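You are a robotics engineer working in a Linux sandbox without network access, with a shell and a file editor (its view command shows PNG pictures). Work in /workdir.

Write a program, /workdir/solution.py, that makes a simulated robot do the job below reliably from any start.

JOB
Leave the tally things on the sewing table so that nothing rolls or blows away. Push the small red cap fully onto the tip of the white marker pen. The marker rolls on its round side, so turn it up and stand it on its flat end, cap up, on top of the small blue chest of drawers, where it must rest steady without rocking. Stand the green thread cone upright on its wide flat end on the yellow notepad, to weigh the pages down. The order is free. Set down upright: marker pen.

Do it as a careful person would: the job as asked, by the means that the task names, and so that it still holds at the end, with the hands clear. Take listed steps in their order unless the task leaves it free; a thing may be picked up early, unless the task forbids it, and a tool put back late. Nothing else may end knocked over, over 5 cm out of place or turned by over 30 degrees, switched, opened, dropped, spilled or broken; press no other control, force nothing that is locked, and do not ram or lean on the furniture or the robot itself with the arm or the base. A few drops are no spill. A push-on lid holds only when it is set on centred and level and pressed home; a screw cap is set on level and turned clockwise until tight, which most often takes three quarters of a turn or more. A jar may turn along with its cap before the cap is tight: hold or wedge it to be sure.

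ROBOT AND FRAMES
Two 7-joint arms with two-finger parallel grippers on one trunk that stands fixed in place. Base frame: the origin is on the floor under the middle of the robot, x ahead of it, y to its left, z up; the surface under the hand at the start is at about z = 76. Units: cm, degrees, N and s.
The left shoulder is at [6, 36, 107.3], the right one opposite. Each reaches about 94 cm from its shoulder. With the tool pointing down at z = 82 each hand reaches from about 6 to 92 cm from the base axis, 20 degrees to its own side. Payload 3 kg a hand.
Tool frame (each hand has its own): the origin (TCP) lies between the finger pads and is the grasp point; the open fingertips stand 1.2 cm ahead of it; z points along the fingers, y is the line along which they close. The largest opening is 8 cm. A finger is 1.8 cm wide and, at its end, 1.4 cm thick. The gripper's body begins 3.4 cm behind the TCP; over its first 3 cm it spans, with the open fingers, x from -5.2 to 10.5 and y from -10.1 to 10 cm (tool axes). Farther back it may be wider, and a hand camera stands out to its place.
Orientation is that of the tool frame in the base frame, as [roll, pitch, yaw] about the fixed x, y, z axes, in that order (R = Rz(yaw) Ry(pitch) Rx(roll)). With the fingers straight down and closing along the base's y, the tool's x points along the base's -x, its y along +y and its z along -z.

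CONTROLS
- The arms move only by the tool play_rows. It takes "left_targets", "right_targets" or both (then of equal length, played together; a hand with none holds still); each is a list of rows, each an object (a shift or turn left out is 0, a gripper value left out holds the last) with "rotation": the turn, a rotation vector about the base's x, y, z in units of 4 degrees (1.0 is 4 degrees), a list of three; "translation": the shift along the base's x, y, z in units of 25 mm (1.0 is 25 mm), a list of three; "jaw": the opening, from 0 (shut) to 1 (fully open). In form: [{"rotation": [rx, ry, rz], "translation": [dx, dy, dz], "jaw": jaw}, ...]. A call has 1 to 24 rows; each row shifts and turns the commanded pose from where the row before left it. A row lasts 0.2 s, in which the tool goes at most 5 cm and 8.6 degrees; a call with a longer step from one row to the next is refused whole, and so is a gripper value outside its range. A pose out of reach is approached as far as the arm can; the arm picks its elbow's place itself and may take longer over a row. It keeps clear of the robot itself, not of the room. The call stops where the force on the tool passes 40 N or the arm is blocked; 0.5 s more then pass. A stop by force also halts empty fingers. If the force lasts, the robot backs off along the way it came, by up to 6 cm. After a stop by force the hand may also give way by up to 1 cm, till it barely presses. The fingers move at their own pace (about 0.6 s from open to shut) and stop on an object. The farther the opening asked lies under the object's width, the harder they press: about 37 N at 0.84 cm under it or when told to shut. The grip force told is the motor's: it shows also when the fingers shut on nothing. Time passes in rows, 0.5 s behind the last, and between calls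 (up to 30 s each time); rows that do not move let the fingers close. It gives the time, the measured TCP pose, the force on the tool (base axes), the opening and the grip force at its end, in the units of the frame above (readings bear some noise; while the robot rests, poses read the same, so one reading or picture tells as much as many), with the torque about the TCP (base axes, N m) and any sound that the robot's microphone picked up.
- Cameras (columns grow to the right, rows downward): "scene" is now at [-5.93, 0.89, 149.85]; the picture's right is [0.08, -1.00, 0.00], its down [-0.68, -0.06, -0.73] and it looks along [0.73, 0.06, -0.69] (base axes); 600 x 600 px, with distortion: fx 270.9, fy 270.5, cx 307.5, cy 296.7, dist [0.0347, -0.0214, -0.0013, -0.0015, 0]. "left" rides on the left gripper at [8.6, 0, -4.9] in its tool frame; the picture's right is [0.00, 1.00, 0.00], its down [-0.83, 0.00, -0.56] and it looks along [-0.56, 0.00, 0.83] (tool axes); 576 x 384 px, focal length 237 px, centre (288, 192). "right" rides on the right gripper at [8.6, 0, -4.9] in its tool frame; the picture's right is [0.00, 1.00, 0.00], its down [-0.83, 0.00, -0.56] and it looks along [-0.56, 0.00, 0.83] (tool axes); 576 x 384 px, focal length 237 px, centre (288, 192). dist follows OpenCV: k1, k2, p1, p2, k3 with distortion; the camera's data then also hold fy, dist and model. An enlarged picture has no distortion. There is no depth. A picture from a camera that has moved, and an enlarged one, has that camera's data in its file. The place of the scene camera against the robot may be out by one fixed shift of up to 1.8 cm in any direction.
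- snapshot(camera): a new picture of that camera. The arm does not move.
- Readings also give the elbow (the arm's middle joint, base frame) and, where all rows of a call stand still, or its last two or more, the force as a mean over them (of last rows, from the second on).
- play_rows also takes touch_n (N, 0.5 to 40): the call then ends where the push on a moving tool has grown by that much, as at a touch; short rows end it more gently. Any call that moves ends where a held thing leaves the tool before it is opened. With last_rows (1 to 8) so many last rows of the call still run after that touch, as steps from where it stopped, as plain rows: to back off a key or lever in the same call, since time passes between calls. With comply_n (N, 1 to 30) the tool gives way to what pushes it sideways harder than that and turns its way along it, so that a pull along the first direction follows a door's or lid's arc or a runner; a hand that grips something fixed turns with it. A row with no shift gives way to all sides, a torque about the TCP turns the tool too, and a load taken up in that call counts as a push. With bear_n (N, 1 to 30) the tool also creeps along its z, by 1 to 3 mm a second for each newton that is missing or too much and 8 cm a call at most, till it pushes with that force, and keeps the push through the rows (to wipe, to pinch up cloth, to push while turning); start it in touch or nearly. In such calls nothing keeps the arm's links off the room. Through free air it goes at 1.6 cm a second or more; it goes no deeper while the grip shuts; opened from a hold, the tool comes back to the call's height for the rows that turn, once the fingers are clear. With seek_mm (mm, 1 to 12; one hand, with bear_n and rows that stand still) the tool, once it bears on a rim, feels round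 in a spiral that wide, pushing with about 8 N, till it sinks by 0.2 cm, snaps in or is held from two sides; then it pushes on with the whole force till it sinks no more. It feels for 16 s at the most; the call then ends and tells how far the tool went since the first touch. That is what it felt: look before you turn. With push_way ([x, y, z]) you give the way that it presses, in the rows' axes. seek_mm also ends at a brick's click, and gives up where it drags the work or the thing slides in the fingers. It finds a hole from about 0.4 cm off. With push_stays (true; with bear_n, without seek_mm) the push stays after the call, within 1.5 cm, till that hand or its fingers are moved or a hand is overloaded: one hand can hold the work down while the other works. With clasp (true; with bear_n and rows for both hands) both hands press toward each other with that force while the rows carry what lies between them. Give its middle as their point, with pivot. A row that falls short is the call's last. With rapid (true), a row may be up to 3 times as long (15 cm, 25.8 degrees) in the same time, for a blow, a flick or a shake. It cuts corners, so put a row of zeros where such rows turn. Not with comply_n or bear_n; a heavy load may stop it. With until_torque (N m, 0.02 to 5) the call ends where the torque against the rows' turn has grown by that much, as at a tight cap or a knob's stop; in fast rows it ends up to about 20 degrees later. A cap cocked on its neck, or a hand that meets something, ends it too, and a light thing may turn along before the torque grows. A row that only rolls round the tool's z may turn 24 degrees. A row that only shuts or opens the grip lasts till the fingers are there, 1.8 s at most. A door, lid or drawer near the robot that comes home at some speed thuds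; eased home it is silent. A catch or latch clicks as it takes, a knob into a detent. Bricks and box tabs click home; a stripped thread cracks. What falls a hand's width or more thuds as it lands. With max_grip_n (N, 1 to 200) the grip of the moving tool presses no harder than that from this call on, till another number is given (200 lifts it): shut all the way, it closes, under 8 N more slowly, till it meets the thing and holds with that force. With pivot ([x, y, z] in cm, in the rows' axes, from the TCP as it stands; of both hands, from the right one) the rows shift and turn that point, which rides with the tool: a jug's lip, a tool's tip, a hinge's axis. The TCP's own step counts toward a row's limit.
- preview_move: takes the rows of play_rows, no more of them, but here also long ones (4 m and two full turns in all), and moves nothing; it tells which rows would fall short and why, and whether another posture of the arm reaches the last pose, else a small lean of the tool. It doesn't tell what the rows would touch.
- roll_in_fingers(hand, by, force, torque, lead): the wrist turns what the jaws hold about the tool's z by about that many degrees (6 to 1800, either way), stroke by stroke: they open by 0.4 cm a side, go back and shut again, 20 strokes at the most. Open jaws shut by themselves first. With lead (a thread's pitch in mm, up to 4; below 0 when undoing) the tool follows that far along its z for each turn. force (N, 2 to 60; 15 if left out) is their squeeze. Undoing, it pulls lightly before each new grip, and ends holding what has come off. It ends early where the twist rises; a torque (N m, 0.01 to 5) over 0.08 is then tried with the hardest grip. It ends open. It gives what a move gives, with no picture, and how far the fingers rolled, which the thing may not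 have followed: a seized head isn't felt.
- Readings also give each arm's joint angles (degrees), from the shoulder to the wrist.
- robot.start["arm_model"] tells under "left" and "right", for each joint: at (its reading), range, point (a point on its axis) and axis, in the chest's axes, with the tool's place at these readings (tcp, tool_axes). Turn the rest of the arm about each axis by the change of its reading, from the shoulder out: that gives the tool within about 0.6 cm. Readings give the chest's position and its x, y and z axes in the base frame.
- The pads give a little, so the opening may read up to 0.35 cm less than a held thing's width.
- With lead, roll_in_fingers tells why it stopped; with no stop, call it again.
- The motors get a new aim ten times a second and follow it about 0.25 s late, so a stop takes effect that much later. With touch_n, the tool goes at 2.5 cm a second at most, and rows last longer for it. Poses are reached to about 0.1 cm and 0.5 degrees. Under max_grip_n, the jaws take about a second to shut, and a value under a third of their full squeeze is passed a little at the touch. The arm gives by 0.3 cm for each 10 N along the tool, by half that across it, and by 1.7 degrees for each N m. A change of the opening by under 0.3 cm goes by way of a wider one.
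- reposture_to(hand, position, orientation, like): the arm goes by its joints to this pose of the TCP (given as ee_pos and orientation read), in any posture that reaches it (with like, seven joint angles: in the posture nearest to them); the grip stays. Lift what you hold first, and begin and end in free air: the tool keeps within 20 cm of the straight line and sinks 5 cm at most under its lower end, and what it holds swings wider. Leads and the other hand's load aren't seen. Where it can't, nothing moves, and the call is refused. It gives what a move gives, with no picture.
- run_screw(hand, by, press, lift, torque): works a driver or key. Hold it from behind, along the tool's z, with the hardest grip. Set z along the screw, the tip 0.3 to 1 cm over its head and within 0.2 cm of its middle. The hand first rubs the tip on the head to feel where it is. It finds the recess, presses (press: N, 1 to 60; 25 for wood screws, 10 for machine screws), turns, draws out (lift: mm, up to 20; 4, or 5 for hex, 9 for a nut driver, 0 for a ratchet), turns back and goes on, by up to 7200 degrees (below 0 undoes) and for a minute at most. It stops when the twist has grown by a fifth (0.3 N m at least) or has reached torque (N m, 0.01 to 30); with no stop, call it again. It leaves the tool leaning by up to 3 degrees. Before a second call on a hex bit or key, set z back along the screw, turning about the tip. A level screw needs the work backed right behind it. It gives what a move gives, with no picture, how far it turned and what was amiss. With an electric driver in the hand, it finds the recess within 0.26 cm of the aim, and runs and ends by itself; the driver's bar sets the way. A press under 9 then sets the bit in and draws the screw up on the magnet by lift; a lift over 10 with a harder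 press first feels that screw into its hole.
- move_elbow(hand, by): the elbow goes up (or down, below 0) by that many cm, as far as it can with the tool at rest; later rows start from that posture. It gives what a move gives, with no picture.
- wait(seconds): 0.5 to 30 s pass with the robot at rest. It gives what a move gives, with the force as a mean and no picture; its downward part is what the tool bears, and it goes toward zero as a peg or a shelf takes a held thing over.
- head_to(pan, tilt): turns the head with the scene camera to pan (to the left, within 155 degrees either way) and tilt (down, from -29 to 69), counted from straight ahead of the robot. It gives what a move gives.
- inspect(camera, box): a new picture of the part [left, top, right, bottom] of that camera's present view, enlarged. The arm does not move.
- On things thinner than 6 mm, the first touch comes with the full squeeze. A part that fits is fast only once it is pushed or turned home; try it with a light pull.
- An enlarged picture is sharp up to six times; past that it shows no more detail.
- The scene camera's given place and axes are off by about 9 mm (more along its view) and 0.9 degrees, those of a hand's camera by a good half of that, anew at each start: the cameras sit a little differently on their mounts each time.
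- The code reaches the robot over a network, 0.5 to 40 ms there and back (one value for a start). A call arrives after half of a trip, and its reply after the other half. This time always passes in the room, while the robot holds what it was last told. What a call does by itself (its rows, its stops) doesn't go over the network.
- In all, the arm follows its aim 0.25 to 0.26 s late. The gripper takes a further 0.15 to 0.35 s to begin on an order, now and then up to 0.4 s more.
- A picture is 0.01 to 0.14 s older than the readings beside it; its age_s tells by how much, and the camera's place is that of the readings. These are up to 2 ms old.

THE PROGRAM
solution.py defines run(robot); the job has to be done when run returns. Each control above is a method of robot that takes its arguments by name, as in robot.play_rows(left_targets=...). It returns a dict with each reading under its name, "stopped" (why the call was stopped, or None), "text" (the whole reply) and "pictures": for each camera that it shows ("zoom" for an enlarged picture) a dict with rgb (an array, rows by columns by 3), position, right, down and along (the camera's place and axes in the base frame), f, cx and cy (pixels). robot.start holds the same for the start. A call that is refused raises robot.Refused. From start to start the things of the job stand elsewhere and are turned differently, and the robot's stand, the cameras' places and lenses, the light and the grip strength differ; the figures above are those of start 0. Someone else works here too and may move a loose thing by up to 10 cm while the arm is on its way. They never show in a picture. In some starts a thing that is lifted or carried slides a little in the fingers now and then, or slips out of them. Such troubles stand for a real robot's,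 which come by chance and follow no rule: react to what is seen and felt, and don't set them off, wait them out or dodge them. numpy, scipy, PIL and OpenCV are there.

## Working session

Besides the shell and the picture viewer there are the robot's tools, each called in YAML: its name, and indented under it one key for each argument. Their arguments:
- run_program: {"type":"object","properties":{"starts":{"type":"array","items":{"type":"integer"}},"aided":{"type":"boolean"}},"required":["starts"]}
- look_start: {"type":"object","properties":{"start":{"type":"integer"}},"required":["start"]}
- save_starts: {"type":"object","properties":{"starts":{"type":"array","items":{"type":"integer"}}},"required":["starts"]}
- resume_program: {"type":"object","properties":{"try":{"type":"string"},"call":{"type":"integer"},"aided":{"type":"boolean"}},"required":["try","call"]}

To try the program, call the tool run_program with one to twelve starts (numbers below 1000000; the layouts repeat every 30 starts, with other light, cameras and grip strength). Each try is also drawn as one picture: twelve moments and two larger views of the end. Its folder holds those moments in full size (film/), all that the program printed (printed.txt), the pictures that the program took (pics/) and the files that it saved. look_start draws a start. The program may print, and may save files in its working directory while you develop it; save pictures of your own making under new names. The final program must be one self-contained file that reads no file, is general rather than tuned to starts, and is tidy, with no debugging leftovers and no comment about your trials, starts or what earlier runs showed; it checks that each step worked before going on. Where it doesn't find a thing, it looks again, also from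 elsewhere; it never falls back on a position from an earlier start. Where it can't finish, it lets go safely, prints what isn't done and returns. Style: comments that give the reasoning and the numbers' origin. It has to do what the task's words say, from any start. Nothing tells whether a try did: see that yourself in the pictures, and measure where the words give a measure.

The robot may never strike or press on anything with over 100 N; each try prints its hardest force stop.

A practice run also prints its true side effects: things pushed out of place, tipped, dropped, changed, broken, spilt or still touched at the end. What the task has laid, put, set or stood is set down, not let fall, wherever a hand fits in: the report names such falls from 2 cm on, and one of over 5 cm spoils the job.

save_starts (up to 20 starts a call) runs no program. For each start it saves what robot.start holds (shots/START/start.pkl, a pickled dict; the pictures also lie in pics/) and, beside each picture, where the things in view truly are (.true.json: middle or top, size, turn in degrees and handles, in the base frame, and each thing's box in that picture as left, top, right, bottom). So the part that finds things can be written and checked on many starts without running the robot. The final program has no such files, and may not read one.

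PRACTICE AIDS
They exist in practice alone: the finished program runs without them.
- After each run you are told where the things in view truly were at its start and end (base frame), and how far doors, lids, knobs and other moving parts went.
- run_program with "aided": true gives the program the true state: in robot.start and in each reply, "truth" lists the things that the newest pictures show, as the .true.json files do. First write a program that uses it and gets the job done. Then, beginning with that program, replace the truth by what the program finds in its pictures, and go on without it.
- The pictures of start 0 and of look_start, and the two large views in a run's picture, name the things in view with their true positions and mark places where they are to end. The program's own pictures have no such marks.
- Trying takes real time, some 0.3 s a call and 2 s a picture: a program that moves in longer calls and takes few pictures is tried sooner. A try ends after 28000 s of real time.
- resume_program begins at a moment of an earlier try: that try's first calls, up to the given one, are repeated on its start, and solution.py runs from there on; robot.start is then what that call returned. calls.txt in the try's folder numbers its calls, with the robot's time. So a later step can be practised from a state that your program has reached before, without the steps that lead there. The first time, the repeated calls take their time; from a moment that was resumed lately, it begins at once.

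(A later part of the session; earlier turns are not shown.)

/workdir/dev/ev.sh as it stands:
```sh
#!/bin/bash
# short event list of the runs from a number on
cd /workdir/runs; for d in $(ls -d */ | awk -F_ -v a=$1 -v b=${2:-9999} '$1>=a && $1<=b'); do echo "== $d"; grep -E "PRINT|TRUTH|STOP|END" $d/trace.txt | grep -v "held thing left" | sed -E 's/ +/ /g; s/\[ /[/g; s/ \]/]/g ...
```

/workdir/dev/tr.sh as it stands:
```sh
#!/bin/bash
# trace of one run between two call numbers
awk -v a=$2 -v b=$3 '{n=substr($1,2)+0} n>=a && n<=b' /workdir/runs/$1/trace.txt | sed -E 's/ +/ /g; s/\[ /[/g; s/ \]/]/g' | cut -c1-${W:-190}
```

```bash
cd /workdir; W=130 dev/ev.sh 38
```

```text
== 038_start330/
[39 40s] take cone right grip 10 open 5.2 N 43.5
[87 98s] take marker left grip 78 open 1.62 N 37.4
[121 144s] take cap left grip 20 open 2.1 N 44.1
[149 190s] hook True [0.36, 0.03, -0.08, -0.18, -0.51, -0.82]
[153 193s] lean 0.4 foot [0.04 0.03 -0.03]
[167 215s] Done.
[167 215s] END real 277
== 038_start331/
[38 40s] take cone right grip 10 open 5.28 N 39
[86 102s] take marker left grip 78 open 1.63 N 32.1
[100 125s] carry stop 2.5 True [78.01 13.13 96.07] goal [77.95 13.13 95.39] F [0.5 0.5 0.6] [12. 33. 3. 103. 138. 41. 27.]
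[100 125s] ! the left arm met something on its way
[131 155s] take cap left grip 20 open 2.09 N 39
[137 163s] lost at [12. 18. 15.] tilt 0
[137 163s] ! the cap slipped out of the fingers
[141 167s] landed [('cap', [12, 15, 1], -91)] chest [27. 12.]
[160 193s] take cap left grip 119 open 1.71 N 38.1
[167 209s] moved clear
[167 209s] ! the cap was in an awkward place and had to be moved first
[188 237s] take cap left grip 80 open 1.87 N 37.7
[217 283s] hook True [0.4, 0.06, -0.01, -0.1, -0.3, -0.55]
[221 286s] lean 0.9 foot [0.21 0.12 0.16]
[235 311s] Done.
[235 311s] END real 341
== 038_start332/
[37 42s] take cone right grip 28 open 4.98 N 43.2
[82 106s] take marker left grip 78 open 1.63 N 43.2
[116 152s] take cap left grip 20 open 2.09 N 43.4
[144 200s] hook True [0.29, 0.01, -0.09, -0.05, -0.26, -0.5]
[148 203s] lean 1.1 foot [0.17 -0.11 0.03]
[161 229s] Done.
[161 229s] END real 269
== 038_start333/
[36 35s] take cone right grip 10 open 5.26 N 24.7
[77 86s] ! the fingers met something on their way to the marker
[101 123s] take marker left grip 133 open 1.67 N 23.9
[108 137s] moved clear
[108 137s] ! the marker was in an awkward place and had to be moved first
[129 168s] take marker left grip 78 open 1.62 N 21.7
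[162 209s] take cap left grip 20 open 2.14 N 25.2
[191 256s] hook True [0.37, 0.02, -0.12, -0.2, -0.42, -0.58]
[195 259s] lean 0.3 foot [-0. 0. -0.05]
[209 280s] Done.
[209 280s] END real 303
== 038_start334/
[39 45s] take cone right grip 10 open 5.19 N 36.9
[45 52s] carry stop 2.5 True [59.86 -19.27 88.38] goal [75.67 -30.1 88.83] F [-1.2 1.6 0.3] [47. 19. -28. 130. 28. 26. -40.]
[45 52s] ! the right arm met something on its way
[95 115s] ! the fingers missed the marker
[119 148s] take marker left grip 78 open 1.62 N 37.6
[152 197s] take cap left grip 20 open 2.11 N 37.2
[180 244s] hook True [0.35, -0.01, -0.14, -0.13, -0.25, -0.46]
[184 247s] lean 0.8 foot [0.14 -0.04 0.06]
[197 267s] Done.
[197 267s] END real 306
== 038_start335/
[25 29s] ! the views of the cone disagree
[55 62s] take cone right grip 10 open 5.05 N 38.8
[101 126s] take marker left grip 88 open 1.64 N 33.1
[137 172s] take cap left grip 20 open 2.09 N 39
[165 218s] hook True [0.37, -0.07, -0.18, -0.33, -0.57, -0.82]
[169 220s] lean 0.6 foot [-0.05 0.01 -0.05]
[182 242s] Done.
[182 242s] END real 305
== 038_start336/
[41 39s] take cone right grip 10 open 4.94 N 32.1
[45 46s] carry stop 2.5 True [67.97 -32.91 88.33] goal [87.14 -30.39 88.91] F [0.5 0.3 0.2] [31. 27. -28. 119. 20. 29. -1.]
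[45 46s] ! the right arm met something on its way
[47 48s] lost at [11. -28. 14.] tilt 0
[50 48s] landed [('cone', [11, -28, 6], 'up')] chest [27. 15.]
[68 69s] take cone right grip 10 open 5.18 N 32.1
[70 70s] carry stop 2.5 True [67.29 -32.62 86.54] goal [67.29 -32.64 88.03] F [-0.3 -0.9 -1.9] [31. 28. -27. 120. 18. 26. 11.]
[70 70s] ! the right arm met something on its way
[114 121s] ! the marker is not where it was
[136 150s] take marker left grip 78 open 1.62 N 31.8
[170 195s] take cap left grip 20 open 2.12 N 32
[198 241s] hook True [0.36, -0.1, -0.19, -0.25, -0.43, -0.7]
[202 244s] lean 0.8 foot [0.15 0. 0.05]
[215 269s] Done.
[215 269s] END real 331
== 038_start337/
[36 35s] take cone right grip 10 open 5.09 N 21.4
[84 96s] take marker left grip 78 open 1.66 N 21.2
[118 139s] take cap left grip 20 open 2.11 N 20.7
[146 187s] hook True [0.38, -0.02, -0.13, -0.31, -0.48, -0.74]
[150 190s] lean 0 foot [0.05 0.01 -0.07]
[163 211s] Done.
[163 211s] END real 260
== 038_start338/
[37 37s] take cone right grip 10 open 5.04 N 21.5
[85 94s] take marker left grip 78 open 1.64 N 21.9
[118 136s] take cap left grip 20 open 2.11 N 22.1
[147 183s] hook True [0.21, -0.02, -0.12, -0.25, -0.5, -0.7]
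[151 186s] lean 0.6 foot [-0. 0. 0.06]
[164 209s] Done.
[164 209s] END real 262
== 038_start339/
[42 47s] take cone right grip 10 open 5.08 N 38
[91 107s] take marker left grip 78 open 1.63 N 37.6
[128 163s] take cap left grip 20 open 2.1 N 37.5
[156 211s] hook True [0.32, -0.05, -0.15, -0.22, -0.37, -0.59]
[160 214s] lean 0.7 foot [0.2 0.01 0.01]
[173 237s] Done.
[173 237s] END real 311
== 038_start340/
[41 41s] take cone right grip 28 open 4.98 N 26.3
[85 100s] take marker left grip 78 open 1.62 N 22.6
[118 142s] take cap left grip 20 open 2.11 N 25.9
[146 189s] hook True [0.43, -0.04, -0.17, -0.18, -0.26, -0.46]
[150 192s] lean 0.5 foot [0.04 -0.02 -0.05]
[163 216s] Done.
[163 216s] END real 276
== 038_start343/
[37 38s] take cone right grip 10 open 5.15 N 42.8
[81 96s] take marker left grip 78 open 1.62 N 43.4
[114 140s] take cap left grip 20 open 2.09 N 43.1
[142 187s] hook True [0.41, -0.04, -0.12, -0.22, -0.26, -0.52]
[146 190s] lean 0.7 foot [0. 0. 0.02]
[159 211s] Done.
[159 211s] END real 261
```

```bash
cd /workdir && dev/tr.sh 038_start333 66 102 | cut -c1-170; echo; dev/tr.sh 038_start334 39 50 | cut -c1-170;  dev/tr.sh 038_start334 82 106 | cut -c1-170
```

```text
[66 74s] sight chest left [79.41 24.61 76.] z[0. 0. 1.] h80 iou 0.97 seen 1.01 
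[67 76s] go left [54.71 33.98 88.11] z[0.26 -0.01 -0.97] h178 [26. 8. -21. 149. 14. 9. -10.] 1.3s
[69 76s] sight marker left [66.78 39.36 76.9] z[-0.83 -0.56 0.] h-146 iou 0.93 seen 0.99 
[71 81s] go left [60.42 35.04 85.38] z[0.17 0.12 -0.98] h-145 [37. 22. -33. 135. 12. 18. 30.] 1.8s
[73 81s] sight marker left [66.77 39.35 76.9] z[-0.82 -0.57 0.] h-146 iou 0.98 seen 0.99 
[76 82s] sight marker left [66.77 39.37 76.9] z[-0.82 -0.57 0.] h-146 iou 0.98 seen 0.99 
[77 86s] feel 4.0 True [61.55 35.6 78.87] goal [61.45 35.72 78.72] F [-1.2 0.4 0.3] [28. 32. -23. 131. 19. 11. 25.]
[77 86s] PRINT Trying again: the fingers met something on their way to the marker
[78 92s] feel 8.0 False [61.48 35.64 93.] goal [61.55 35.6 93.] F [0.4 0.1 0.] [42. 12. -40. 133. 1. 28. 36.]
[80 94s] go right [32.04 -39.99 110.09] z[0.18 0. -0.98] h-180 [28. -74. -29. 164. -32. 79. 21.] 0.7s
[80 94s] mount [-0.12 0.11 -0. -0.24 -0.29 0.26]
[81 96s] go left [66.98 26.45 108.98] z[0.26 -0.04 -0.97] h171 [40. 4. -32. 115. 3. 46. -2.] 1.6s
[83 96s] sight chest left [79.42 24.64 76.] z[0. 0. 1.] h80 iou 0.97 seen 1.01 
[84 99s] go left [55.12 33.58 88.14] z[0.26 -0.02 -0.97] h177 [37. 9. -31. 148. 21. 10. -16.] 1.2s
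[86 99s] sight marker left [64.36 36.04 76.9] z[-0.13 -0.99 0.] h-97 iou 0.97 seen 0.90 
[87 102s] go left [60.11 26.18 88.32] z[0.25 -0.04 -0.97] h170 [38. 16. -26. 137. 21. 15. -15.] 1.8s
[89 102s] sight marker left [64.26 36.08 76.9] z[-0.12 -0.99 0.] h-97 iou 0.96 seen 1.01 
[92 112s] go left [64.7 40.33 83.39] z[-0.08 -0.67 -0.73] h-97 [12. 42. -32. 103. 61. 78. 32.] 7.1s
[94 112s] sight marker left [64.38 36.08 76.9] z[-0.13 -0.99 0.] h-97 iou 0.94 seen 0.67 
[97 113s] sight marker left [64.37 36.02 76.9] z[-0.13 -0.99 0.] h-97 iou 0.94 seen 0.68 
[98 117s] feel 4.0 False [64.39 35.77 78.44] goal [64.32 35.64 78.43] F [-0.8 0. 0.6] [15. 46. -29. 104. 66. 73. 30.]
[99 119s] feel 4.0 False [64.14 34.87 77.53] goal [64.22 34.83 77.55] F [-0.1 0. 0.9] [16. 46. -28. 104. 67. 72. 30.]
[101 123s] PRINT take marker left grip 133 open 1.67 N 23.9

[39 45s] PRINT take cone right grip 10 open 5.19 N 36.9
[41 45s] load cone [1.54 0. 8.91] z[-0.18 0. -0.98] h168 tilt 0.3 open 5.19 iou 0.97 
[44 47s] load cone [1.54 0.04 8.9] z[-0.18 0. -0.98] h167 tilt 0.4 open 5.19 iou 0.97 
[45 52s] PRINT carry stop 2.5 True [59.86 -19.27 88.38] goal [75.67 -30.1 88.83] F [-1.2 1.6 0.3] [47. 19. -28. 130. 28. 26. -40.]
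[45 52s] PRINT Trying again: the right arm met something on its way
[46 54s] feel 4.0 False [59.75 -19.29 90.18] goal [59.86 -19.27 90.38] F [0.1 0.3 -0.6] [48. 16. -30. 130. 24. 28. -38.]
[48 59s] go right [59.82 -19.41 90.11] z[0.17 0.03 -0.98] h-168 [56. 18. -37. 131. 20. 26. -9.] 4.2s
[50 59s] load cone [2.17 0.1 12.22] z[-0.18 0. -0.98] h159 tilt 0.2 open 4.21 iou 0.94 
[83 97s] sight marker left [66.77 34.34 76.9] z[-0.82 -0.57 0.] h-146 iou 0.96 seen 0.99 
[85 102s] go left [60.11 29.75 85.49] z[0.17 0.12 -0.98] h-145 [48. 23. -38. 134. 15. 20. 34.] 1.3s
[87 102s] sight marker left [66.78 34.32 76.9] z[-0.82 -0.57 0.] h-146 iou 0.98 seen 0.99 
[90 103s] sight marker left [66.78 34.28 76.9] z[-0.82 -0.57 0.] h-146 iou 0.98 seen 0.99 
[91 106s] feel 4.0 False [61.46 30.73 78.74] goal [61.46 30.63 78.72] F [-0.7 -0.4 0.] [37. 33. -26. 130. 22. 13. 28.]
[92 108s] feel 4.0 False [61.67 30.71 77.49] goal [61.67 30.78 77.55] F [-0.4 0.4 -0.5] [35. 35. -25. 128. 23. 12. 28.]
[95 115s] PRINT Trying again: the fingers missed the marker
[96 122s] feel 8.0 False [61.67 30.77 93.03] goal [61.7 30.71 93.] F [-0.1 0.7 0.2] [54. 15. -47. 131. 5. 30. 39.]
[98 124s] go right [32.01 -40.1 109.99] z[0.17 0.01 -0.99] h180 [14. -68. -20. 165. -20. 73. 9.] 0.5s
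[98 124s] mount [0.17 -0.4 0.29 -0.07 0.12 -0.43]
[99 126s] go left [69.61 22.89 109.05] z[0.25 -0.05 -0.97] h168 [46. 11. -36. 108. 9. 48. -6.] 1.2s
[101 126s] sight chest left [82.02 20.74 76.] z[0. 0. 1.] h84 iou 0.98 seen 1.01 
[102 129s] go left [55.21 28.92 88.25] z[0.26 -0.04 -0.96] h172 [44. 10. -32. 147. 23. 10. -18.] 1.4s
[105 129s] sight marker left [72.34 38.47 76.9] z[-0.81 -0.59 0.] h-144 iou 0.96 seen 0.98 
[106 133s] go left [60.9 32.45 88.01] z[0.25 -0.02 -0.97] h176 [37. 17. -30. 136. 28. 16. -20.] 1.0s
```

```bash
cd /workdir && dev/tr.sh 038_start335 8 28 | grep -v " go " | cut -c1-170; echo; dev/tr.sh 038_start336 41 51 | cut -c1-170;  dev/tr.sh 038_start336 68 74 | cut -c1-170; dev/tr.sh 038_start336 106 124 | cut -c1-170
```

```text
[8 0s] sight cone right [59.1 -22.69 76.] z[0. 0. 1.] h-12 iou 0.94 seen 1.01 
[12 18s] sight cone right [59.24 -21.96 76.] z[0. 0. 1.] h-13 iou 0.92 seen 1.01 
[15 21s] sight cone right [58.92 -22.54 76.] z[0. 0. 1.] h-14 iou 0.90 seen 1.01 
[18 23s] sight cone right [59.2 -23.13 76.] z[0. 0. 1.] h-18 iou 0.91 seen 1.01 
[22 26s] sight cone right [55.97 -28.24 76.] z[0. 0. 1.] h-7 iou 0.90 seen 1.01 
[25 29s] sight cone right [55.82 -28.46 76.] z[0. 0. 1.] h-19 iou 0.90 seen 1.01 
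[25 29s] PRINT Trying again: the views of the cone disagree
[26 33s] feel 8.0 False [52.44 -28.8 99.49] goal [52.46 -28.63 99.5] F [-1.5 0.5 -0.8] [44. -16. -37. 150. -19. 29. 13.]

[41 39s] PRINT take cone right grip 10 open 4.94 N 32.1
[42 39s] load cone [1.63 0.07 8.98] z[-0.17 -0. -0.98] h166 tilt 0.2 open 4.94 iou 0.97 
[44 42s] load cone [1.61 0.04 8.96] z[-0.17 0. -0.98] h166 tilt 0.1 open 4.94 iou 0.96 
[45 46s] PRINT carry stop 2.5 True [67.97 -32.91 88.33] goal [87.14 -30.39 88.91] F [0.5 0.3 0.2] [31. 27. -28. 119. 20. 29. -1.]
[45 46s] PRINT Trying again: the right arm met something on its way
[46 47s] feel 4.0 False [67.94 -32.86 90.34] goal [67.97 -32.91 90.33] F [-0.2 0.4 -0.3] [32. 24. -29. 119. 18. 31. 0.]
[47 48s] PRINT lost at [11. -28. 14.] tilt 0
[47 48s] STOP stopped in row 4 (right hand): the held thing left the tool; the commanded pose is now the measured one
[48 48s] sight cone left None
[50 48s] sight cone right [67.28 -32.69 76.] z[0. 0. 1.] h-3 iou 0.97 seen 1.01 
[50 48s] PRINT landed [('cone', [11.0, -28.0, 6.0], 'up')] chest [27. 15.]
[51 51s] go left [31.98 39.99 110.09] z[0.18 -0. -0.98] h180 [-1. -66. -7. 166. -6. 70. -3.] 1.0s
[51 51s] mount [-0.29 -0.09 -0.26 0.34 0.17 0.16]
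[68 69s] PRINT take cone right grip 10 open 5.18 N 32.1
[69 69s] load cone [1.62 0.1 8.91] z[-0.18 -0. -0.98] h169 tilt 0.1 open 5.18 iou 0.97 
[70 70s] PRINT carry stop 2.5 True [67.29 -32.62 86.54] goal [67.29 -32.64 88.03] F [-0.3 -0.9 -1.9] [31. 28. -27. 120. 18. 26. 11.]
[70 70s] PRINT Trying again: the right arm met something on its way
[71 72s] feel 4.0 False [67.27 -32.67 88.52] goal [67.29 -32.62 88.54] F [0.2 0.7 -1.7] [32. 26. -28. 120. 16. 28. 12.]
[72 74s] go right [67.27 -32.72 88.53] z[0.17 0.02 -0.98] h-173 [23. 24. -20. 121. 17. 28. -16.] 1.5s
[73 74s] load cone [1.83 0.1 10.31] z[-0.18 -0. -0.98] h170 tilt 0.5 open 4.9 iou 0.97 
[107 115s] sight marker left [71.81 29.26 76.9] z[-0.83 -0.55 0.] h-146 iou 0.92 seen 0.99 
[109 120s] go left [65.37 24.76 85.39] z[0.17 0.12 -0.98] h-146 [65. 42. -53. 119. 43. 33. 20.] 1.8s
[111 120s] sight marker left [71.85 29.26 76.9] z[-0.83 -0.55 0.] h-146 iou 0.98 seen 0.99 
[114 121s] sight marker left None
[114 121s] PRINT Trying again: the marker is not where it was
[115 128s] feel 8.0 False [65.45 25.07 93.05] goal [65.51 25.02 93.] F [-0.2 0.1 -0.7] [73. 35. -63. 120. 36. 40. 23.]
[118 129s] sight marker left [68.22 29.11 76.9] z[-0.98 0.22 0.] h167 iou 0.98 seen 1.01 
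[119 130s] go right [31.97 -39.98 110.06] z[0.17 -0. -0.99] h-180 [10. -67. -16. 165. -16. 72. 6.] 0.7s
[119 130s] mount [-0.04 -0.83 0.1 -0.64 -0.73 -0.06]
[120 132s] go left [71. 14.21 109.05] z[0.25 -0.08 -0.97] h161 [66. 25. -55. 98. 25. 54. -15.] 1.4s
[122 132s] sight chest left [82.9 10.23 76.] z[0. 0. 1.] h4 iou 0.99 seen 1.01 
[123 135s] go left [55.02 31.59 88.11] z[0.26 -0.03 -0.97] h175 [62. 13. -51. 146. 40. 13. -30.] 1.9s
```

run_program:
  starts: [341,342,344,345,346,347,348,349,350,351,352,353]
  aided: false

```text
start 341: the program ran to its end; ended at 226 s after 180 calls; force stops 0; side effects: none; picture: runs/039_start341/film.png
truly, at the start (base frame, cm): marker pen middle [61.9, 35.9, 76.9], turned 124.0 degrees; small parts chest middle [74.0, 19.0, 82.1], turned 180.0 degrees; green thread cone middle [55.8, -31.6, 82.0], turned -108.0 degrees; tally pad middle [86.9, -19.5, 76.4], turned -79.0 degrees; upper parts drawer middle [73.3, 19.0, 83.7], slid to 0.0 (shut 0.0, open 11.0); marker cap middle [58.0, 24.8, 78.3], turned 180.0 degrees; handwheel middle [88.3, 24.5, 96.2], turned to 0.0 degrees (shut 0.0, open 360.0); red thread cone middle [73.5, 1.0, 89.0], turned 180.0 degrees; lower parts drawer middle [73.3, 19.0, 77.9], slid to 0.0 (shut 0.0, open 11.0); bobbin winder latch middle [93.3, 21.9, 102.0], turned to -35.0 degrees (shut -35.0, open 10.0); stitch length dial middle [96.5, 30.6, 92.8], turned to -15.0 degrees (shut -105.0, open 105.0); reverse lever middle [96.3, 31.0, 86.8], turned to -0.0 degrees (shut 0.0, open 25.0)
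truly, at the end (base frame, cm): marker pen middle [73.5, 19.1, 94.3], turned -101.0 degrees; small parts chest middle [74.0, 19.0, 82.1], turned 180.0 degrees; green thread cone middle [86.3, -19.4, 82.8], turned -76.0 degrees; tally pad middle [86.9, -19.5, 76.4], turned -79.0 degrees
truly, parts that move: upper parts drawer slides from 0 (shut) to 110 (open) mm: 0 at the start, 0 to 0 on the way, 0 at the end; handwheel turns from 0 (shut) to 360 (open) degrees: 0 at the start, 0 to 0 on the way, 0 at the end; lower parts drawer slides from 0 (shut) to 110 (open) mm: 0 at the start, 0 to 0 on the way, 0 at the end; bobbin winder latch turns from -35 (shut) to 10 (open) degrees: -35 at the start, -35 to -35 on the way, -35 at the end; stitch length dial turns from -105 (shut) to 105 (open) degrees: -15 at the start, -15 to -15 on the way, -15 at the end; reverse lever turns from 0 (shut) to 25 (open) degrees: -0 at the start, -0 to -0 on the way, -0 at the end; speed dial turns from -90 (shut) to 90 (open) degrees: 0 at the start, 0 to 0 on the way, 0 at the end; bobbin winder spindle turns from 0 (shut) to 360 (open) degrees: 0 at the start, 0 to 0 on the way, 0 at the end

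start 342: the program ran to its end; ended at 246 s after 192 calls; force stops 0; side effects: none; picture: runs/039_start342/film.png
truly, at the start (base frame, cm): marker pen middle [61.9, 35.9, 76.9], turned 124.0 degrees; small parts chest middle [80.6, 34.7, 82.1], turned 1.0 degrees; green thread cone middle [57.7, -20.4, 82.0], turned 144.0 degrees; tally pad middle [76.0, -22.6, 76.4], turned -4.0 degrees; red thread cone middle [73.5, 1.0, 89.0], turned 180.0 degrees; marker cap middle [58.0, 24.8, 78.3], turned 180.0 degrees; handwheel middle [88.3, 24.5, 96.2], turned to 0.0 degrees (shut 0.0, open 360.0); bobbin winder latch middle [93.3, 21.9, 102.0], turned to -35.0 degrees (shut -35.0, open 10.0); stitch length dial middle [96.5, 30.6, 92.8], turned to -15.0 degrees (shut -105.0, open 105.0)
truly, at the end (base frame, cm): marker pen middle [79.1, 34.5, 94.3], turned -174.0 degrees; small parts chest middle [80.6, 34.7, 82.1], turned 1.0 degrees; green thread cone middle [76.2, -23.5, 82.8], turned 154.0 degrees; tally pad middle [76.0, -22.6, 76.4], turned -4.0 degrees
truly, parts that move: handwheel turns from 0 (shut) to 360 (open) degrees: 0 at the start, 0 to 0 on the way, 0 at the end; bobbin winder latch turns from -35 (shut) to 10 (open) degrees: -35 at the start, -35 to -35 on the way, -35 at the end; stitch length dial turns from -105 (shut) to 105 (open) degrees: -15 at the start, -15 to -15 on the way, -15 at the end; reverse lever turns from 0 (shut) to 25 (open) degrees: -0 at the start, -0 to -0 on the way, -0 at the end; speed dial turns from -90 (shut) to 90 (open) degrees: 0 at the start, 0 to 0 on the way, 0 at the end; bobbin winder spindle turns from 0 (shut) to 360 (open) degrees: 0 at the start, 0 to 0 on the way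, 0 at the end; upper parts drawer slides from 0 (shut) to 110 (open) mm: 0 at the start, 0 to 0 on the way, 0 at the end; counter reset button slides from 0 (shut) to 3 (open) mm: -0 at the start, -0 to -0 on the way, -0 at the end

start 344: the program ran to its end; ended at 245 s after 193 calls; force stops 0; side effects: none; picture: runs/039_start344/film.png
truly, at the start (base frame, cm): marker pen middle [18.3, 69.1, 76.9], turned 169.0 degrees; small parts chest middle [38.7, 61.9, 82.1], turned -128.0 degrees; green thread cone middle [58.3, 23.3, 82.0], turned -122.0 degrees; tally pad middle [76.5, 42.9, 76.4], turned -21.0 degrees; marker cap middle [23.5, 58.6, 78.3], turned -135.0 degrees; handwheel middle [45.1, 79.7, 96.2], turned to 0.0 degrees (shut 0.0, open 360.0); upper parts drawer middle [38.2, 61.3, 83.7], slid to 0.0 (shut 0.0, open 11.0); power switch middle [23.8, 87.2, 68.2], turned to 40.0 degrees (shut -40.0, open 40.0); stitch length dial middle [46.6, 89.9, 92.8], turned to -15.0 degrees (shut -105.0, open 105.0)
truly, at the end (base frame, cm): marker pen middle [36.8, 61.8, 94.3], turned -84.0 degrees; small parts chest middle [38.7, 61.9, 82.1], turned -128.0 degrees; green thread cone middle [76.6, 41.6, 82.8], turned -109.0 degrees; tally pad middle [76.5, 42.9, 76.4], turned -21.0 degrees; marker cap middle [36.9, 61.6, 99.3], turned -151.0 degrees; red thread cone middle [51.3, 52.7, 89.0], turned -135.0 degrees; upper parts drawer middle [38.2, 61.3, 83.7], slid to 0.0 (shut 0.0, open 11.0); lower parts drawer middle [38.2, 61.3, 77.9], slid to 0.0 (shut 0.0, open 11.0); handwheel middle [45.1, 79.7, 96.2], turned to 0.0 degrees (shut 0.0, open 360.0)
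truly, parts that move: handwheel turns from 0 (shut) to 360 (open) degrees: 0 at the start, 0 to 0 on the way, 0 at the end; upper parts drawer slides from 0 (shut) to 110 (open) mm: 0 at the start, 0 to 0 on the way, 0 at the end; power switch turns from -40 (shut) to 40 (open) degrees: 40 at the start, 40 to 40 on the way, 40 at the end; stitch length dial turns from -105 (shut) to 105 (open) degrees: -15 at the start, -15 to -15 on the way, -15 at the end; lower parts drawer slides from 0 (shut) to 110 (open) mm: 0 at the start, 0 to 0 on the way, 0 at the end; reverse lever turns from 0 (shut) to 25 (open) degrees: -0 at the start, -0 to -0 on the way, -0 at the end; speed dial turns from -90 (shut) to 90 (open) degrees: 0 at the start, 0 to 0 on the way, 0 at the end; bobbin winder latch turns from -35 (shut) to 10 (open) degrees: -35 at the start, -35 to -35 on the way, -35 at the end

start 345: the program ran to its end; ended at 245 s after 186 calls; force stops 0; side effects: none; picture: runs/039_start345/film.png
truly, at the start (base frame, cm): marker pen middle [66.9, 35.9, 76.9], turned 124.0 degrees; small parts chest middle [86.1, 26.6, 82.1], turned -106.0 degrees; green thread cone middle [62.0, -15.0, 82.0], turned 180.0 degrees; tally pad middle [81.4, -15.7, 76.4], turned 162.0 degrees; marker cap middle [63.0, 24.8, 78.3], turned 180.0 degrees; red thread cone middle [78.5, 1.0, 89.0], turned 180.0 degrees; upper parts drawer middle [85.9, 25.9, 83.7], slid to 0.0 (shut 0.0, open 11.0); handwheel middle [93.3, 24.5, 96.2], turned to 0.0 degrees (shut 0.0, open 360.0); lower parts drawer middle [85.9, 25.9, 77.9], slid to 0.0 (shut 0.0, open 11.0); bobbin winder latch middle [98.3, 21.8, 102.0], turned to -35.0 degrees (shut -35.0, open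 10.0)
truly, at the end (base frame, cm): marker pen middle [84.5, 26.1, 94.3], turned -16.0 degrees; small parts chest middle [86.1, 26.6, 82.1], turned -106.0 degrees; green thread cone middle [81.9, -14.6, 82.8], turned -137.0 degrees; tally pad middle [81.4, -15.7, 76.4], turned 162.0 degrees
truly, parts that move: upper parts drawer slides from 0 (shut) to 110 (open) mm: 0 at the start, 0 to 0 on the way, 0 at the end; handwheel turns from 0 (shut) to 360 (open) degrees: 0 at the start, 0 to 0 on the way, 0 at the end; lower parts drawer slides from 0 (shut) to 110 (open) mm: 0 at the start, 0 to 0 on the way, 0 at the end; bobbin winder latch turns from -35 (shut) to 10 (open) degrees: -35 at the start, -35 to -35 on the way, -35 at the end; stitch length dial turns from -105 (shut) to 105 (open) degrees: -15 at the start, -15 to -15 on the way, -15 at the end; reverse lever turns from 0 (shut) to 25 (open) degrees: -0 at the start, -0 to -0 on the way, -0 at the end; speed dial turns from -90 (shut) to 90 (open) degrees: 0 at the start, 0 to 0 on the way, 0 at the end; bobbin winder spindle turns from 0 (shut) to 360 (open) degrees: 0 at the start, 0 to 0 on the way, 0 at the end

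start 346: the program ran to its end; ended at 221 s after 175 calls; force stops 0; side effects: none; picture: runs/039_start346/film.png
truly, at the start (base frame, cm): marker pen middle [66.8, 30.9, 76.9], turned 124.0 degrees; small parts chest middle [87.2, 23.1, 82.1], turned 168.0 degrees; green thread cone middle [63.6, -31.5, 82.0], turned -135.0 degrees; tally pad middle [84.1, -18.6, 76.4], turned 13.0 degrees; red thread cone middle [78.5, -4.0, 89.0], turned -180.0 degrees; marker cap middle [63.0, 19.8, 78.3], turned -180.0 degrees; upper parts drawer middle [86.5, 23.3, 83.7], slid to 0.0 (shut 0.0, open 11.0); handwheel middle [93.3, 19.5, 96.2], turned to 0.0 degrees (shut 0.0, open 360.0); lower parts drawer middle [86.5, 23.3, 77.9], slid to 0.0 (shut 0.0, open 11.0); bobbin winder latch middle [98.3, 16.9, 102.0], turned to -35.0 degrees (shut -35.0, open 10.0)
truly, at the end (base frame, cm): marker pen middle [84.1, 23.8, 94.3], turned -80.0 degrees; small parts chest middle [87.2, 23.1, 82.1], turned 168.0 degrees; green thread cone middle [84.7, -19.2, 82.8], turned -87.0 degrees; tally pad middle [84.1, -18.6, 76.4], turned 13.0 degrees
truly, parts that move: upper parts drawer slides from 0 (shut) to 110 (open) mm: 0 at the start, 0 to 0 on the way, 0 at the end; handwheel turns from 0 (shut) to 360 (open) degrees: 0 at the start, 0 to 0 on the way, 0 at the end; lower parts drawer slides from 0 (shut) to 110 (open) mm: 0 at the start, 0 to 0 on the way, 0 at the end; bobbin winder latch turns from -35 (shut) to 10 (open) degrees: -35 at the start, -35 to -35 on the way, -35 at the end; stitch length dial turns from -105 (shut) to 105 (open) degrees: -15 at the start, -15 to -15 on the way, -15 at the end; reverse lever turns from 0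 (shut) to 25 (open) degrees: -0 at the start, -0 to -0 on the way, -0 at the end; speed dial turns from -90 (shut) to 90 (open) degrees: 0 at the start, 0 to 0 on the way, 0 at the end; bobbin winder spindle turns from 0 (shut) to 360 (open) degrees: 0 at the start, 0 to 0 on the way, 0 at the end

start 347: the program ran to its end; ended at 273 s after 216 calls; force stops 0; side effects: none; picture: runs/039_start347/film.png
truly, at the start (base frame, cm): marker pen middle [61.9, 30.9, 76.9], turned 124.0 degrees; small parts chest middle [76.6, 11.4, 82.1], turned -14.0 degrees; green thread cone middle [70.6, -32.1, 82.0], turned 46.0 degrees; tally pad middle [92.9, -29.4, 76.4], turned -93.0 degrees; marker cap middle [58.0, 19.8, 78.3], turned 180.0 degrees; red thread cone middle [73.5, -4.0, 89.0], turned 180.0 degrees; handwheel middle [88.3, 19.5, 96.2], turned to 0.0 degrees (shut 0.0, open 360.0)
truly, at the end (base frame, cm): marker pen middle [75.6, 11.7, 94.3], turned -91.0 degrees; small parts chest middle [76.6, 11.4, 82.1], turned -14.0 degrees; green thread cone middle [92.4, -29.4, 82.8], turned 62.0 degrees; tally pad middle [92.9, -29.4, 76.4], turned -93.0 degrees
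truly, parts that move: handwheel turns from 0 (shut) to 360 (open) degrees: 0 at the start, 0 to 0 on the way, 0 at the end; bobbin winder latch turns from -35 (shut) to 10 (open) degrees: -35 at the start, -35 to -35 on the way, -35 at the end; speed dial turns from -90 (shut) to 90 (open) degrees: 0 at the start, 0 to 0 on the way, 0 at the end; stitch length dial turns from -105 (shut) to 105 (open) degrees: -15 at the start, -15 to -15 on the way, -15 at the end; reverse lever turns from 0 (shut) to 25 (open) degrees: -0 at the start, -0 to -0 on the way, -0 at the end; needle lamp switch turns from -40 (shut) to 40 (open) degrees: -40 at the start, -40 to -40 on the way, -40 at the end; bobbin winder spindle turns from 0 (shut) to 360 (open) degrees: 0 at the start, 0 to 0 on the way, 0 at the end; upper parts drawer slides from 0 (shut) to 110 (open) mm: 0 at the start, 0 to 0 on the way, 0 at the end

start 348: the program ran to its end; ended at 216 s after 166 calls; force stops 0; side effects: none; picture: runs/039_start348/film.png
truly, at the start (base frame, cm): marker pen middle [61.9, 30.9, 76.9], turned 124.0 degrees; small parts chest middle [81.8, 18.2, 82.1], turned -87.0 degrees; green thread cone middle [59.0, -28.0, 82.0], turned 91.0 degrees; tally pad middle [79.0, -21.3, 76.4], turned 1.0 degrees; handwheel middle [88.3, 19.5, 96.2], turned to 0.0 degrees (shut 0.0, open 360.0); red thread cone middle [73.5, -4.0, 89.0], turned 180.0 degrees; speed dial middle [93.9, 23.5, 103.7], turned to 0.0 degrees (shut -90.0, open 90.0); bobbin winder latch middle [93.3, 16.9, 102.0], turned to -35.0 degrees (shut -35.0, open 10.0); marker cap middle [58.0, 19.8, 78.3], turned 180.0 degrees; upper parts drawer middle [81.8, 17.4, 83.7], slid to 0.0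 (shut 0.0, open 11.0); bobbin winder spindle middle [96.5, 17.4, 101.4], turned to 0.0 degrees (shut 0.0, open 360.0); stitch length dial middle [96.5, 25.6, 92.8], turned to -15.0 degrees (shut -105.0, open 105.0); lower parts drawer middle [81.8, 17.4, 77.9], slid to 0.0 (shut 0.0, open 11.0); reverse lever middle [96.3, 26.0, 86.8], turned to -0.0 degrees (shut 0.0, open 25.0)
truly, at the end (base frame, cm): marker pen middle [79.5, 19.8, 94.3], turned -91.0 degrees; small parts chest middle [81.8, 18.2, 82.1], turned -87.0 degrees; green thread cone middle [79.3, -22.4, 82.8], turned 125.0 degrees; tally pad middle [79.0, -21.3, 76.4], turned 1.0 degrees
truly, parts that move: handwheel turns from 0 (shut) to 360 (open) degrees: 0 at the start, 0 to 0 on the way, 0 at the end; speed dial turns from -90 (shut) to 90 (open) degrees: 0 at the start, 0 to 0 on the way, 0 at the end; bobbin winder latch turns from -35 (shut) to 10 (open) degrees: -35 at the start, -35 to -35 on the way, -35 at the end; upper parts drawer slides from 0 (shut) to 110 (open) mm: 0 at the start, 0 to 0 on the way, 0 at the end; bobbin winder spindle turns from 0 (shut) to 360 (open) degrees: 0 at the start, 0 to 0 on the way, 0 at the end; stitch length dial turns from -105 (shut) to 105 (open) degrees: -15 at the start, -15 to -15 on the way, -15 at the end; lower parts drawer slides from 0 (shut) to 110 (open) mm: 0 at the start, 0 to 0 on the way, 0 at the end; reverse lever turns from 0 (shut) to 25 (open) degrees: -0 at the start, -0 to -0 on the way, -0 at the end

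start 349: the program ran to its end; ended at 231 s after 174 calls; force stops 0; side effects: none; picture: runs/039_start349/film.png
truly, at the start (base frame, cm): marker pen middle [61.9, 25.9, 76.9], turned 124.0 degrees; small parts chest middle [71.9, 7.6, 82.1], turned -106.0 degrees; green thread cone middle [56.6, -20.9, 82.0], turned -180.0 degrees; tally pad middle [78.5, -31.8, 76.4], turned -160.0 degrees; red thread cone middle [73.5, -9.0, 89.0], turned 180.0 degrees; marker cap middle [58.0, 14.8, 78.3], turned 180.0 degrees; upper parts drawer middle [71.7, 6.9, 83.7], slid to 0.0 (shut 0.0, open 11.0); handwheel middle [88.3, 14.5, 96.2], turned to 0.0 degrees (shut 0.0, open 360.0); lower parts drawer middle [71.7, 6.9, 77.9], slid to 0.0 (shut 0.0, open 11.0); bobbin winder latch middle [93.3, 11.9, 102.0], turned to -35.0 degrees (shut -35.0, open 10.0); stitch length dial middle [96.5, 20.6, 92.8], turned to -15.0 degrees (shut -105.0, open 105.0)
truly, at the end (base frame, cm): marker pen middle [72.3, 6.5, 94.3], turned -102.0 degrees; small parts chest middle [72.0, 7.5, 82.1], turned -106.0 degrees; green thread cone middle [78.4, -30.7, 82.8], turned -128.0 degrees; tally pad middle [78.5, -31.8, 76.4], turned -160.0 degrees
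truly, parts that move: upper parts drawer slides from 0 (shut) to 110 (open) mm: 0 at the start, 0 to 0 on the way, 0 at the end; handwheel turns from 0 (shut) to 360 (open) degrees: 0 at the start, 0 to 0 on the way, 0 at the end; lower parts drawer slides from 0 (shut) to 110 (open) mm: 0 at the start, 0 to 0 on the way, 0 at the end; bobbin winder latch turns from -35 (shut) to 10 (open) degrees: -35 at the start, -35 to -35 on the way, -35 at the end; stitch length dial turns from -105 (shut) to 105 (open) degrees: -15 at the start, -15 to -15 on the way, -15 at the end; reverse lever turns from 0 (shut) to 25 (open) degrees: -0 at the start, -0 to -0 on the way, -0 at the end; bobbin winder spindle turns from 0 (shut) to 360 (open) degrees: 0 at the start, 0 to 0 on the way, 0 at the end; needle lamp switch turns from -40 (shut) to 40 (open) degrees: -40 at the start, -40 to -40 on the way, -40 at the end

start 350: the program ran to its end; ended at 263 s after 210 calls; force stops 0; side effects: none; picture: runs/039_start350/film.png
truly, at the start (base frame, cm): marker pen middle [61.9, 35.9, 76.9], turned 124.0 degrees; small parts chest middle [79.1, 14.9, 82.1], turned 84.0 degrees; green thread cone middle [56.1, -12.8, 82.0], turned -30.0 degrees; tally pad middle [92.0, -22.2, 76.4], turned -85.0 degrees; marker cap middle [58.0, 24.8, 78.3], turned 180.0 degrees; handwheel middle [88.3, 24.5, 96.2], turned to 0.0 degrees (shut 0.0, open 360.0); red thread cone middle [73.5, 1.0, 89.0], turned 180.0 degrees; upper parts drawer middle [79.2, 15.6, 83.7], slid to 0.0 (shut 0.0, open 11.0); bobbin winder latch middle [93.3, 21.9, 102.0], turned to -35.0 degrees (shut -35.0, open 10.0); bobbin winder spindle middle [96.5, 22.4, 101.4], turned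 to 0.0 degrees (shut 0.0, open 360.0); lower parts drawer middle [79.2, 15.6, 77.9], slid to 0.0 (shut 0.0, open 11.0)
truly, at the end (base frame, cm): marker pen middle [79.3, 14.8, 94.3], turned -76.0 degrees; small parts chest middle [79.1, 14.9, 82.1], turned 84.0 degrees; green thread cone middle [91.4, -22.1, 82.8], turned -18.0 degrees; tally pad middle [92.0, -22.2, 76.4], turned -85.0 degrees
truly, parts that move: handwheel turns from 0 (shut) to 360 (open) degrees: 0 at the start, 0 to 0 on the way, 0 at the end; upper parts drawer slides from 0 (shut) to 110 (open) mm: 0 at the start, 0 to 0 on the way, 0 at the end; bobbin winder latch turns from -35 (shut) to 10 (open) degrees: -35 at the start, -35 to -35 on the way, -35 at the end; bobbin winder spindle turns from 0 (shut) to 360 (open) degrees: 0 at the start, 0 to 0 on the way, 0 at the end; lower parts drawer slides from 0 (shut) to 110 (open) mm: 0 at the start, 0 to 0 on the way, 0 at the end; speed dial turns from -90 (shut) to 90 (open) degrees: 0 at the start, 0 to 0 on the way, 0 at the end; stitch length dial turns from -105 (shut) to 105 (open) degrees: -15 at the start, -15 to -15 on the way, -15 at the end; reverse lever turns from 0 (shut) to 25 (open) degrees: -0 at the start, -0 to -0 on the way, -0 at the end

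start 351: the program ran to its end; ended at 217 s after 166 calls; force stops 0; side effects: none; picture: runs/039_start351/film.png
truly, at the start (base frame, cm): marker pen middle [61.9, 30.9, 76.9], turned 124.0 degrees; small parts chest middle [79.3, 12.4, 82.1], turned 120.0 degrees; green thread cone middle [59.4, -34.6, 82.0], turned -171.0 degrees; tally pad middle [81.4, -25.8, 76.4], turned -86.0 degrees; marker cap middle [58.0, 19.8, 78.3], turned 180.0 degrees; red thread cone middle [73.5, -4.0, 89.0], turned 180.0 degrees; handwheel middle [88.3, 19.5, 96.2], turned to 0.0 degrees (shut 0.0, open 360.0); upper parts drawer middle [78.9, 13.0, 83.7], slid to 0.0 (shut 0.0, open 11.0); bobbin winder latch middle [93.3, 16.9, 102.0], turned to -35.0 degrees (shut -35.0, open 10.0); lower parts drawer middle [78.9, 13.0, 77.9], slid to 0.0 (shut 0.0, open 11.0)
truly, at the end (base frame, cm): marker pen middle [77.9, 12.8, 94.3], turned -79.0 degrees; small parts chest middle [79.3, 12.4, 82.1], turned 120.0 degrees; green thread cone middle [80.6, -26.1, 82.8], turned -161.0 degrees; tally pad middle [81.4, -25.8, 76.4], turned -86.0 degrees
truly, parts that move: handwheel turns from 0 (shut) to 360 (open) degrees: 0 at the start, 0 to 0 on the way, 0 at the end; upper parts drawer slides from 0 (shut) to 110 (open) mm: 0 at the start, 0 to 0 on the way, 0 at the end; bobbin winder latch turns from -35 (shut) to 10 (open) degrees: -35 at the start, -35 to -35 on the way, -35 at the end; lower parts drawer slides from 0 (shut) to 110 (open) mm: 0 at the start, 0 to 0 on the way, 0 at the end; stitch length dial turns from -105 (shut) to 105 (open) degrees: -15 at the start, -15 to -15 on the way, -15 at the end; reverse lever turns from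 0 (shut) to 25 (open) degrees: -0 at the start, -0 to -0 on the way, -0 at the end; bobbin winder spindle turns from 0 (shut) to 360 (open) degrees: 0 at the start, 0 to 0 on the way, 0 at the end; speed dial turns from -90 (shut) to 90 (open) degrees: 0 at the start, 0 to 0 on the way, 0 at the end

start 352: the program ran to its end; ended at 224 s after 166 calls; force stops 0; side effects: none; picture: runs/039_start352/film.png
truly, at the start (base frame, cm): marker pen middle [61.8, 30.9, 76.9], turned 124.0 degrees; small parts chest middle [71.1, 12.9, 82.1], turned 165.0 degrees; green thread cone middle [57.4, -26.6, 82.0], turned 175.0 degrees; tally pad middle [96.3, -30.5, 76.4], turned 89.0 degrees; red thread cone middle [73.5, -4.0, 89.0], turned -180.0 degrees; marker cap middle [58.0, 19.8, 78.3], turned -180.0 degrees; upper parts drawer middle [70.4, 13.1, 83.7], slid to 0.0 (shut 0.0, open 11.0); lower parts drawer middle [70.4, 13.1, 77.9], slid to 0.0 (shut 0.0, open 11.0); handwheel middle [88.3, 19.5, 96.2], turned to 0.0 degrees (shut 0.0, open 360.0); bobbin winder latch middle [93.3, 16.9, 102.0], turned to -35.0 degrees (shut -35.0, open 10.0); bobbin winder spindle middle [96.5, 17.4, 101.4], turned to 0.0 degrees (shut 0.0, open 360.0)
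truly, at the end (base frame, cm): marker pen middle [69.6, 13.2, 94.3], turned -117.0 degrees; small parts chest middle [71.1, 12.9, 82.1], turned 165.0 degrees; green thread cone middle [95.3, -28.6, 82.8], turned -158.0 degrees; tally pad middle [96.3, -30.5, 76.4], turned 89.0 degrees
truly, parts that move: upper parts drawer slides from 0 (shut) to 110 (open) mm: 0 at the start, 0 to 0 on the way, 0 at the end; lower parts drawer slides from 0 (shut) to 110 (open) mm: 0 at the start, 0 to 0 on the way, 0 at the end; handwheel turns from 0 (shut) to 360 (open) degrees: 0 at the start, 0 to 0 on the way, 0 at the end; bobbin winder latch turns from -35 (shut) to 10 (open) degrees: -35 at the start, -35 to -35 on the way, -35 at the end; bobbin winder spindle turns from 0 (shut) to 360 (open) degrees: 0 at the start, 0 to 0 on the way, 0 at the end; stitch length dial turns from -105 (shut) to 105 (open) degrees: -15 at the start, -15 to -15 on the way, -15 at the end; reverse lever turns from 0 (shut) to 25 (open) degrees: -0 at the start, -0 to -0 on the way, -0 at the end; speed dial turns from -90 (shut) to 90 (open) degrees: 0 at the start, 0 to 0 on the way, 0 at the end

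start 353: the program ran to its end; ended at 219 s after 166 calls; force stops 0; side effects: none; picture: runs/039_start353/film.png
truly, at the start (base frame, cm): marker pen middle [66.8, 25.9, 76.9], turned 124.0 degrees; small parts chest middle [82.0, 7.5, 82.1], turned -53.0 degrees; green thread cone middle [64.0, -31.4, 82.0], turned 23.0 degrees; tally pad middle [85.9, -34.0, 76.4], turned 87.0 degrees; marker cap middle [63.0, 14.8, 78.3], turned -180.0 degrees; red thread cone middle [78.5, -9.0, 89.0], turned -180.0 degrees; upper parts drawer middle [82.4, 6.9, 83.7], slid to 0.0 (shut 0.0, open 11.0); handwheel middle [93.3, 14.5, 96.2], turned to 0.0 degrees (shut 0.0, open 360.0)
truly, at the end (base frame, cm): marker pen middle [80.2, 7.7, 94.3], turned -95.0 degrees; small parts chest middle [82.0, 7.5, 82.1], turned -53.0 degrees; green thread cone middle [87.3, -34.0, 82.8], turned 38.0 degrees; tally pad middle [85.9, -34.0, 76.4], turned 87.0 degrees
truly, parts that move: upper parts drawer slides from 0 (shut) to 110 (open) mm: 0 at the start, 0 to 0 on the way, 0 at the end; handwheel turns from 0 (shut) to 360 (open) degrees: 0 at the start, 0 to 0 on the way, 0 at the end; stitch length dial turns from -105 (shut) to 105 (open) degrees: -15 at the start, -15 to -15 on the way, -15 at the end; reverse lever turns from 0 (shut) to 25 (open) degrees: -0 at the start, -0 to -0 on the way, -0 at the end; bobbin winder latch turns from -35 (shut) to 10 (open) degrees: -35 at the start, -35 to -35 on the way, -35 at the end; bobbin winder spindle turns from 0 (shut) to 360 (open) degrees: 0 at the start, 0 to 0 on the way, 0 at the end; lower parts drawer slides from 0 (shut) to 110 (open) mm: 0 at the start, 0 to 0 on the way, 0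 at the end; speed dial turns from -90 (shut) to 90 (open) degrees: 0 at the start, 0 to 0 on the way, 0 at the end
```

```bash
cd /workdir && W=120 dev/ev.sh 39 | grep -vE "take (cone|marker|cap) (left|right) grip (10|28|78|88|20) |END real"
```

```text
== 039_start341/
[27 28s] ! the views of the cone disagree
[163 202s] hook True [0.41, -0.05, -0.12, -0.16, -0.22, -0.6]
[167 205s] lean 1 foot [0.09 -0.05 0.07]
[180 226s] Done.
== 039_start342/
[91 104s] lost at [12. 30. 9.] tilt 73
[91 104s] ! the marker slipped out of the fingers
[95 110s] landed [('marker', [13, 30, 1], -142)] chest [29. 29.]
[175 223s] hook True [0.39, -0.08, -0.17, -0.32, -0.52, -0.77]
[179 226s] lean 0.5 foot [0. 0. -0.16]
[192 246s] Done.
== 039_start344/
[48 54s] carry stop 2.5 True [60.5 25.87 88.34] goal [68.19 34.53 89.49] F [-0.6 0.8 0.] [-100. -40. 113. 129. 59. 36. -
[48 54s] ! the left arm met something on its way
[140 173s] take cap left grip 32 open 1.74 N 33.2
[169 219s] hook True [0.38, -0.07, -0.13, -0.14, -0.26, -0.4]
[173 221s] lean 0.9 foot [-0.05 0.08 0.02]
[193 245s] Done.
== 039_start345/
[86 98s] lost at [10. 32. 5.] tilt 89
[86 98s] ! the marker slipped out of the fingers
[90 105s] landed [('marker', [11, 32, 1], -142)] chest [30. 22.]
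[169 219s] hook True [0.25, 0.01, -0.14, -0.26, -0.47, -0.74]
[173 222s] lean 0.2 foot [-0.15 0.01 -0.01]
[186 245s] Done.
== 039_start346/
[30 29s] ! the cone has moved
[158 196s] hook True [0.39, 0.03, -0.09, -0.18, -0.21, -0.44]
[162 199s] lean 0.4 foot [0.13 -0.08 0.03]
[175 221s] Done.
== 039_start347/
[43 43s] carry stop 2.5 True [70.57 -32.24 87.49] goal [70.42 -32.19 88.12] F [0.9 0. -0.3] [2. 27. 0. 124. -5. 0. 5.]
[43 43s] ! the right arm met something on its way
[45 46s] lost at [20. -30. 15.] tilt 6
[49 46s] landed [('cone', [19, -31, 6], 'up')] chest [25. 12.]
[115 127s] lost at [10. 31. 5.] tilt 90
[115 127s] ! the marker slipped out of the fingers
[119 134s] landed [('marker', [10, 31, 1], -146)] chest [25. 12.]
[199 248s] hook True [0.21, -0.08, -0.17, -0.29, -0.48, -0.68]
[203 251s] lean 1.1 foot [0.21 -0.13 0.02]
[216 273s] Done.
== 039_start348/
[149 193s] hook True [0.35, -0.04, -0.11, -0.21, -0.52, -0.76]
[153 196s] lean 0.9 foot [0.17 -0.11 0.04]
[166 216s] Done.
== 039_start349/
[96 114s] carry stop 2.5 True [62.15 24.15 83.49] goal [63.23 18.34 94.36] F [-0.6 -0.7 -0.8] [40. 27. -26. 128. 29. 18.
[96 114s] ! the left arm met something on its way
[157 208s] hook True [0.32, -0.03, -0.14, -0.09, -0.3, -0.51]
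[161 211s] lean 0.6 foot [-0.03 0.04 0.02]
[174 231s] Done.
== 039_start350/
[24 24s] ! the views of the cone disagree
[59 71s] carry stop 2.5 True [83.99 -21.73 88.68] goal [91. -22.44 88.71] F [-0.6 0. 0.4] [15. 46. -5. 89. 21. 15. -22.]
[59 71s] ! the right arm met something on its way
[61 75s] lost at [33. -27. 15.] tilt 1
[63 75s] landed [('cone', [32, -27, 7], 'up')] chest [27. 9.]
[85 99s] carry stop 2.5 True [90.28 -22.25 88.7] goal [90.91 -22.33 88.66] F [0.3 0.8 0.2] [4. 58. 7. 68. 5. 23. -19.]
[85 99s] ! the right arm met something on its way
[193 238s] hook True [0.38, -0.08, -0.14, -0.11, -0.25, -0.41]
[197 241s] lean 0.7 foot [0.09 -0.05 0.01]
[210 263s] Done.
== 039_start351/
[41 51s] carry stop 2.5 True [78.73 -26.82 88.96] goal [80.69 -25.95 88.93] F [0.5 -0.6 -0.8] [18. 41. -14. 90. 17. 42. 
[41 51s] ! the right arm met something on its way
[149 193s] hook True [0.47, -0.05, -0.2, -0.3, -0.47, -0.82]
[153 196s] lean 0.6 foot [0.11 -0.11 0.]
[166 217s] Done.
== 039_start352/
[149 199s] hook True [0.24, -0.06, -0.15, -0.25, -0.5, -0.81]
[153 202s] lean 1.2 foot [0.08 -0.13 0.03]
[166 224s] Done.
== 039_start353/
[149 193s] hook True [0.47, 0, -0.09, -0.22, -0.42, -0.73]
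[153 196s] lean 0.1 foot [-0.03 0.04 0.01]
[166 219s] Done.
```

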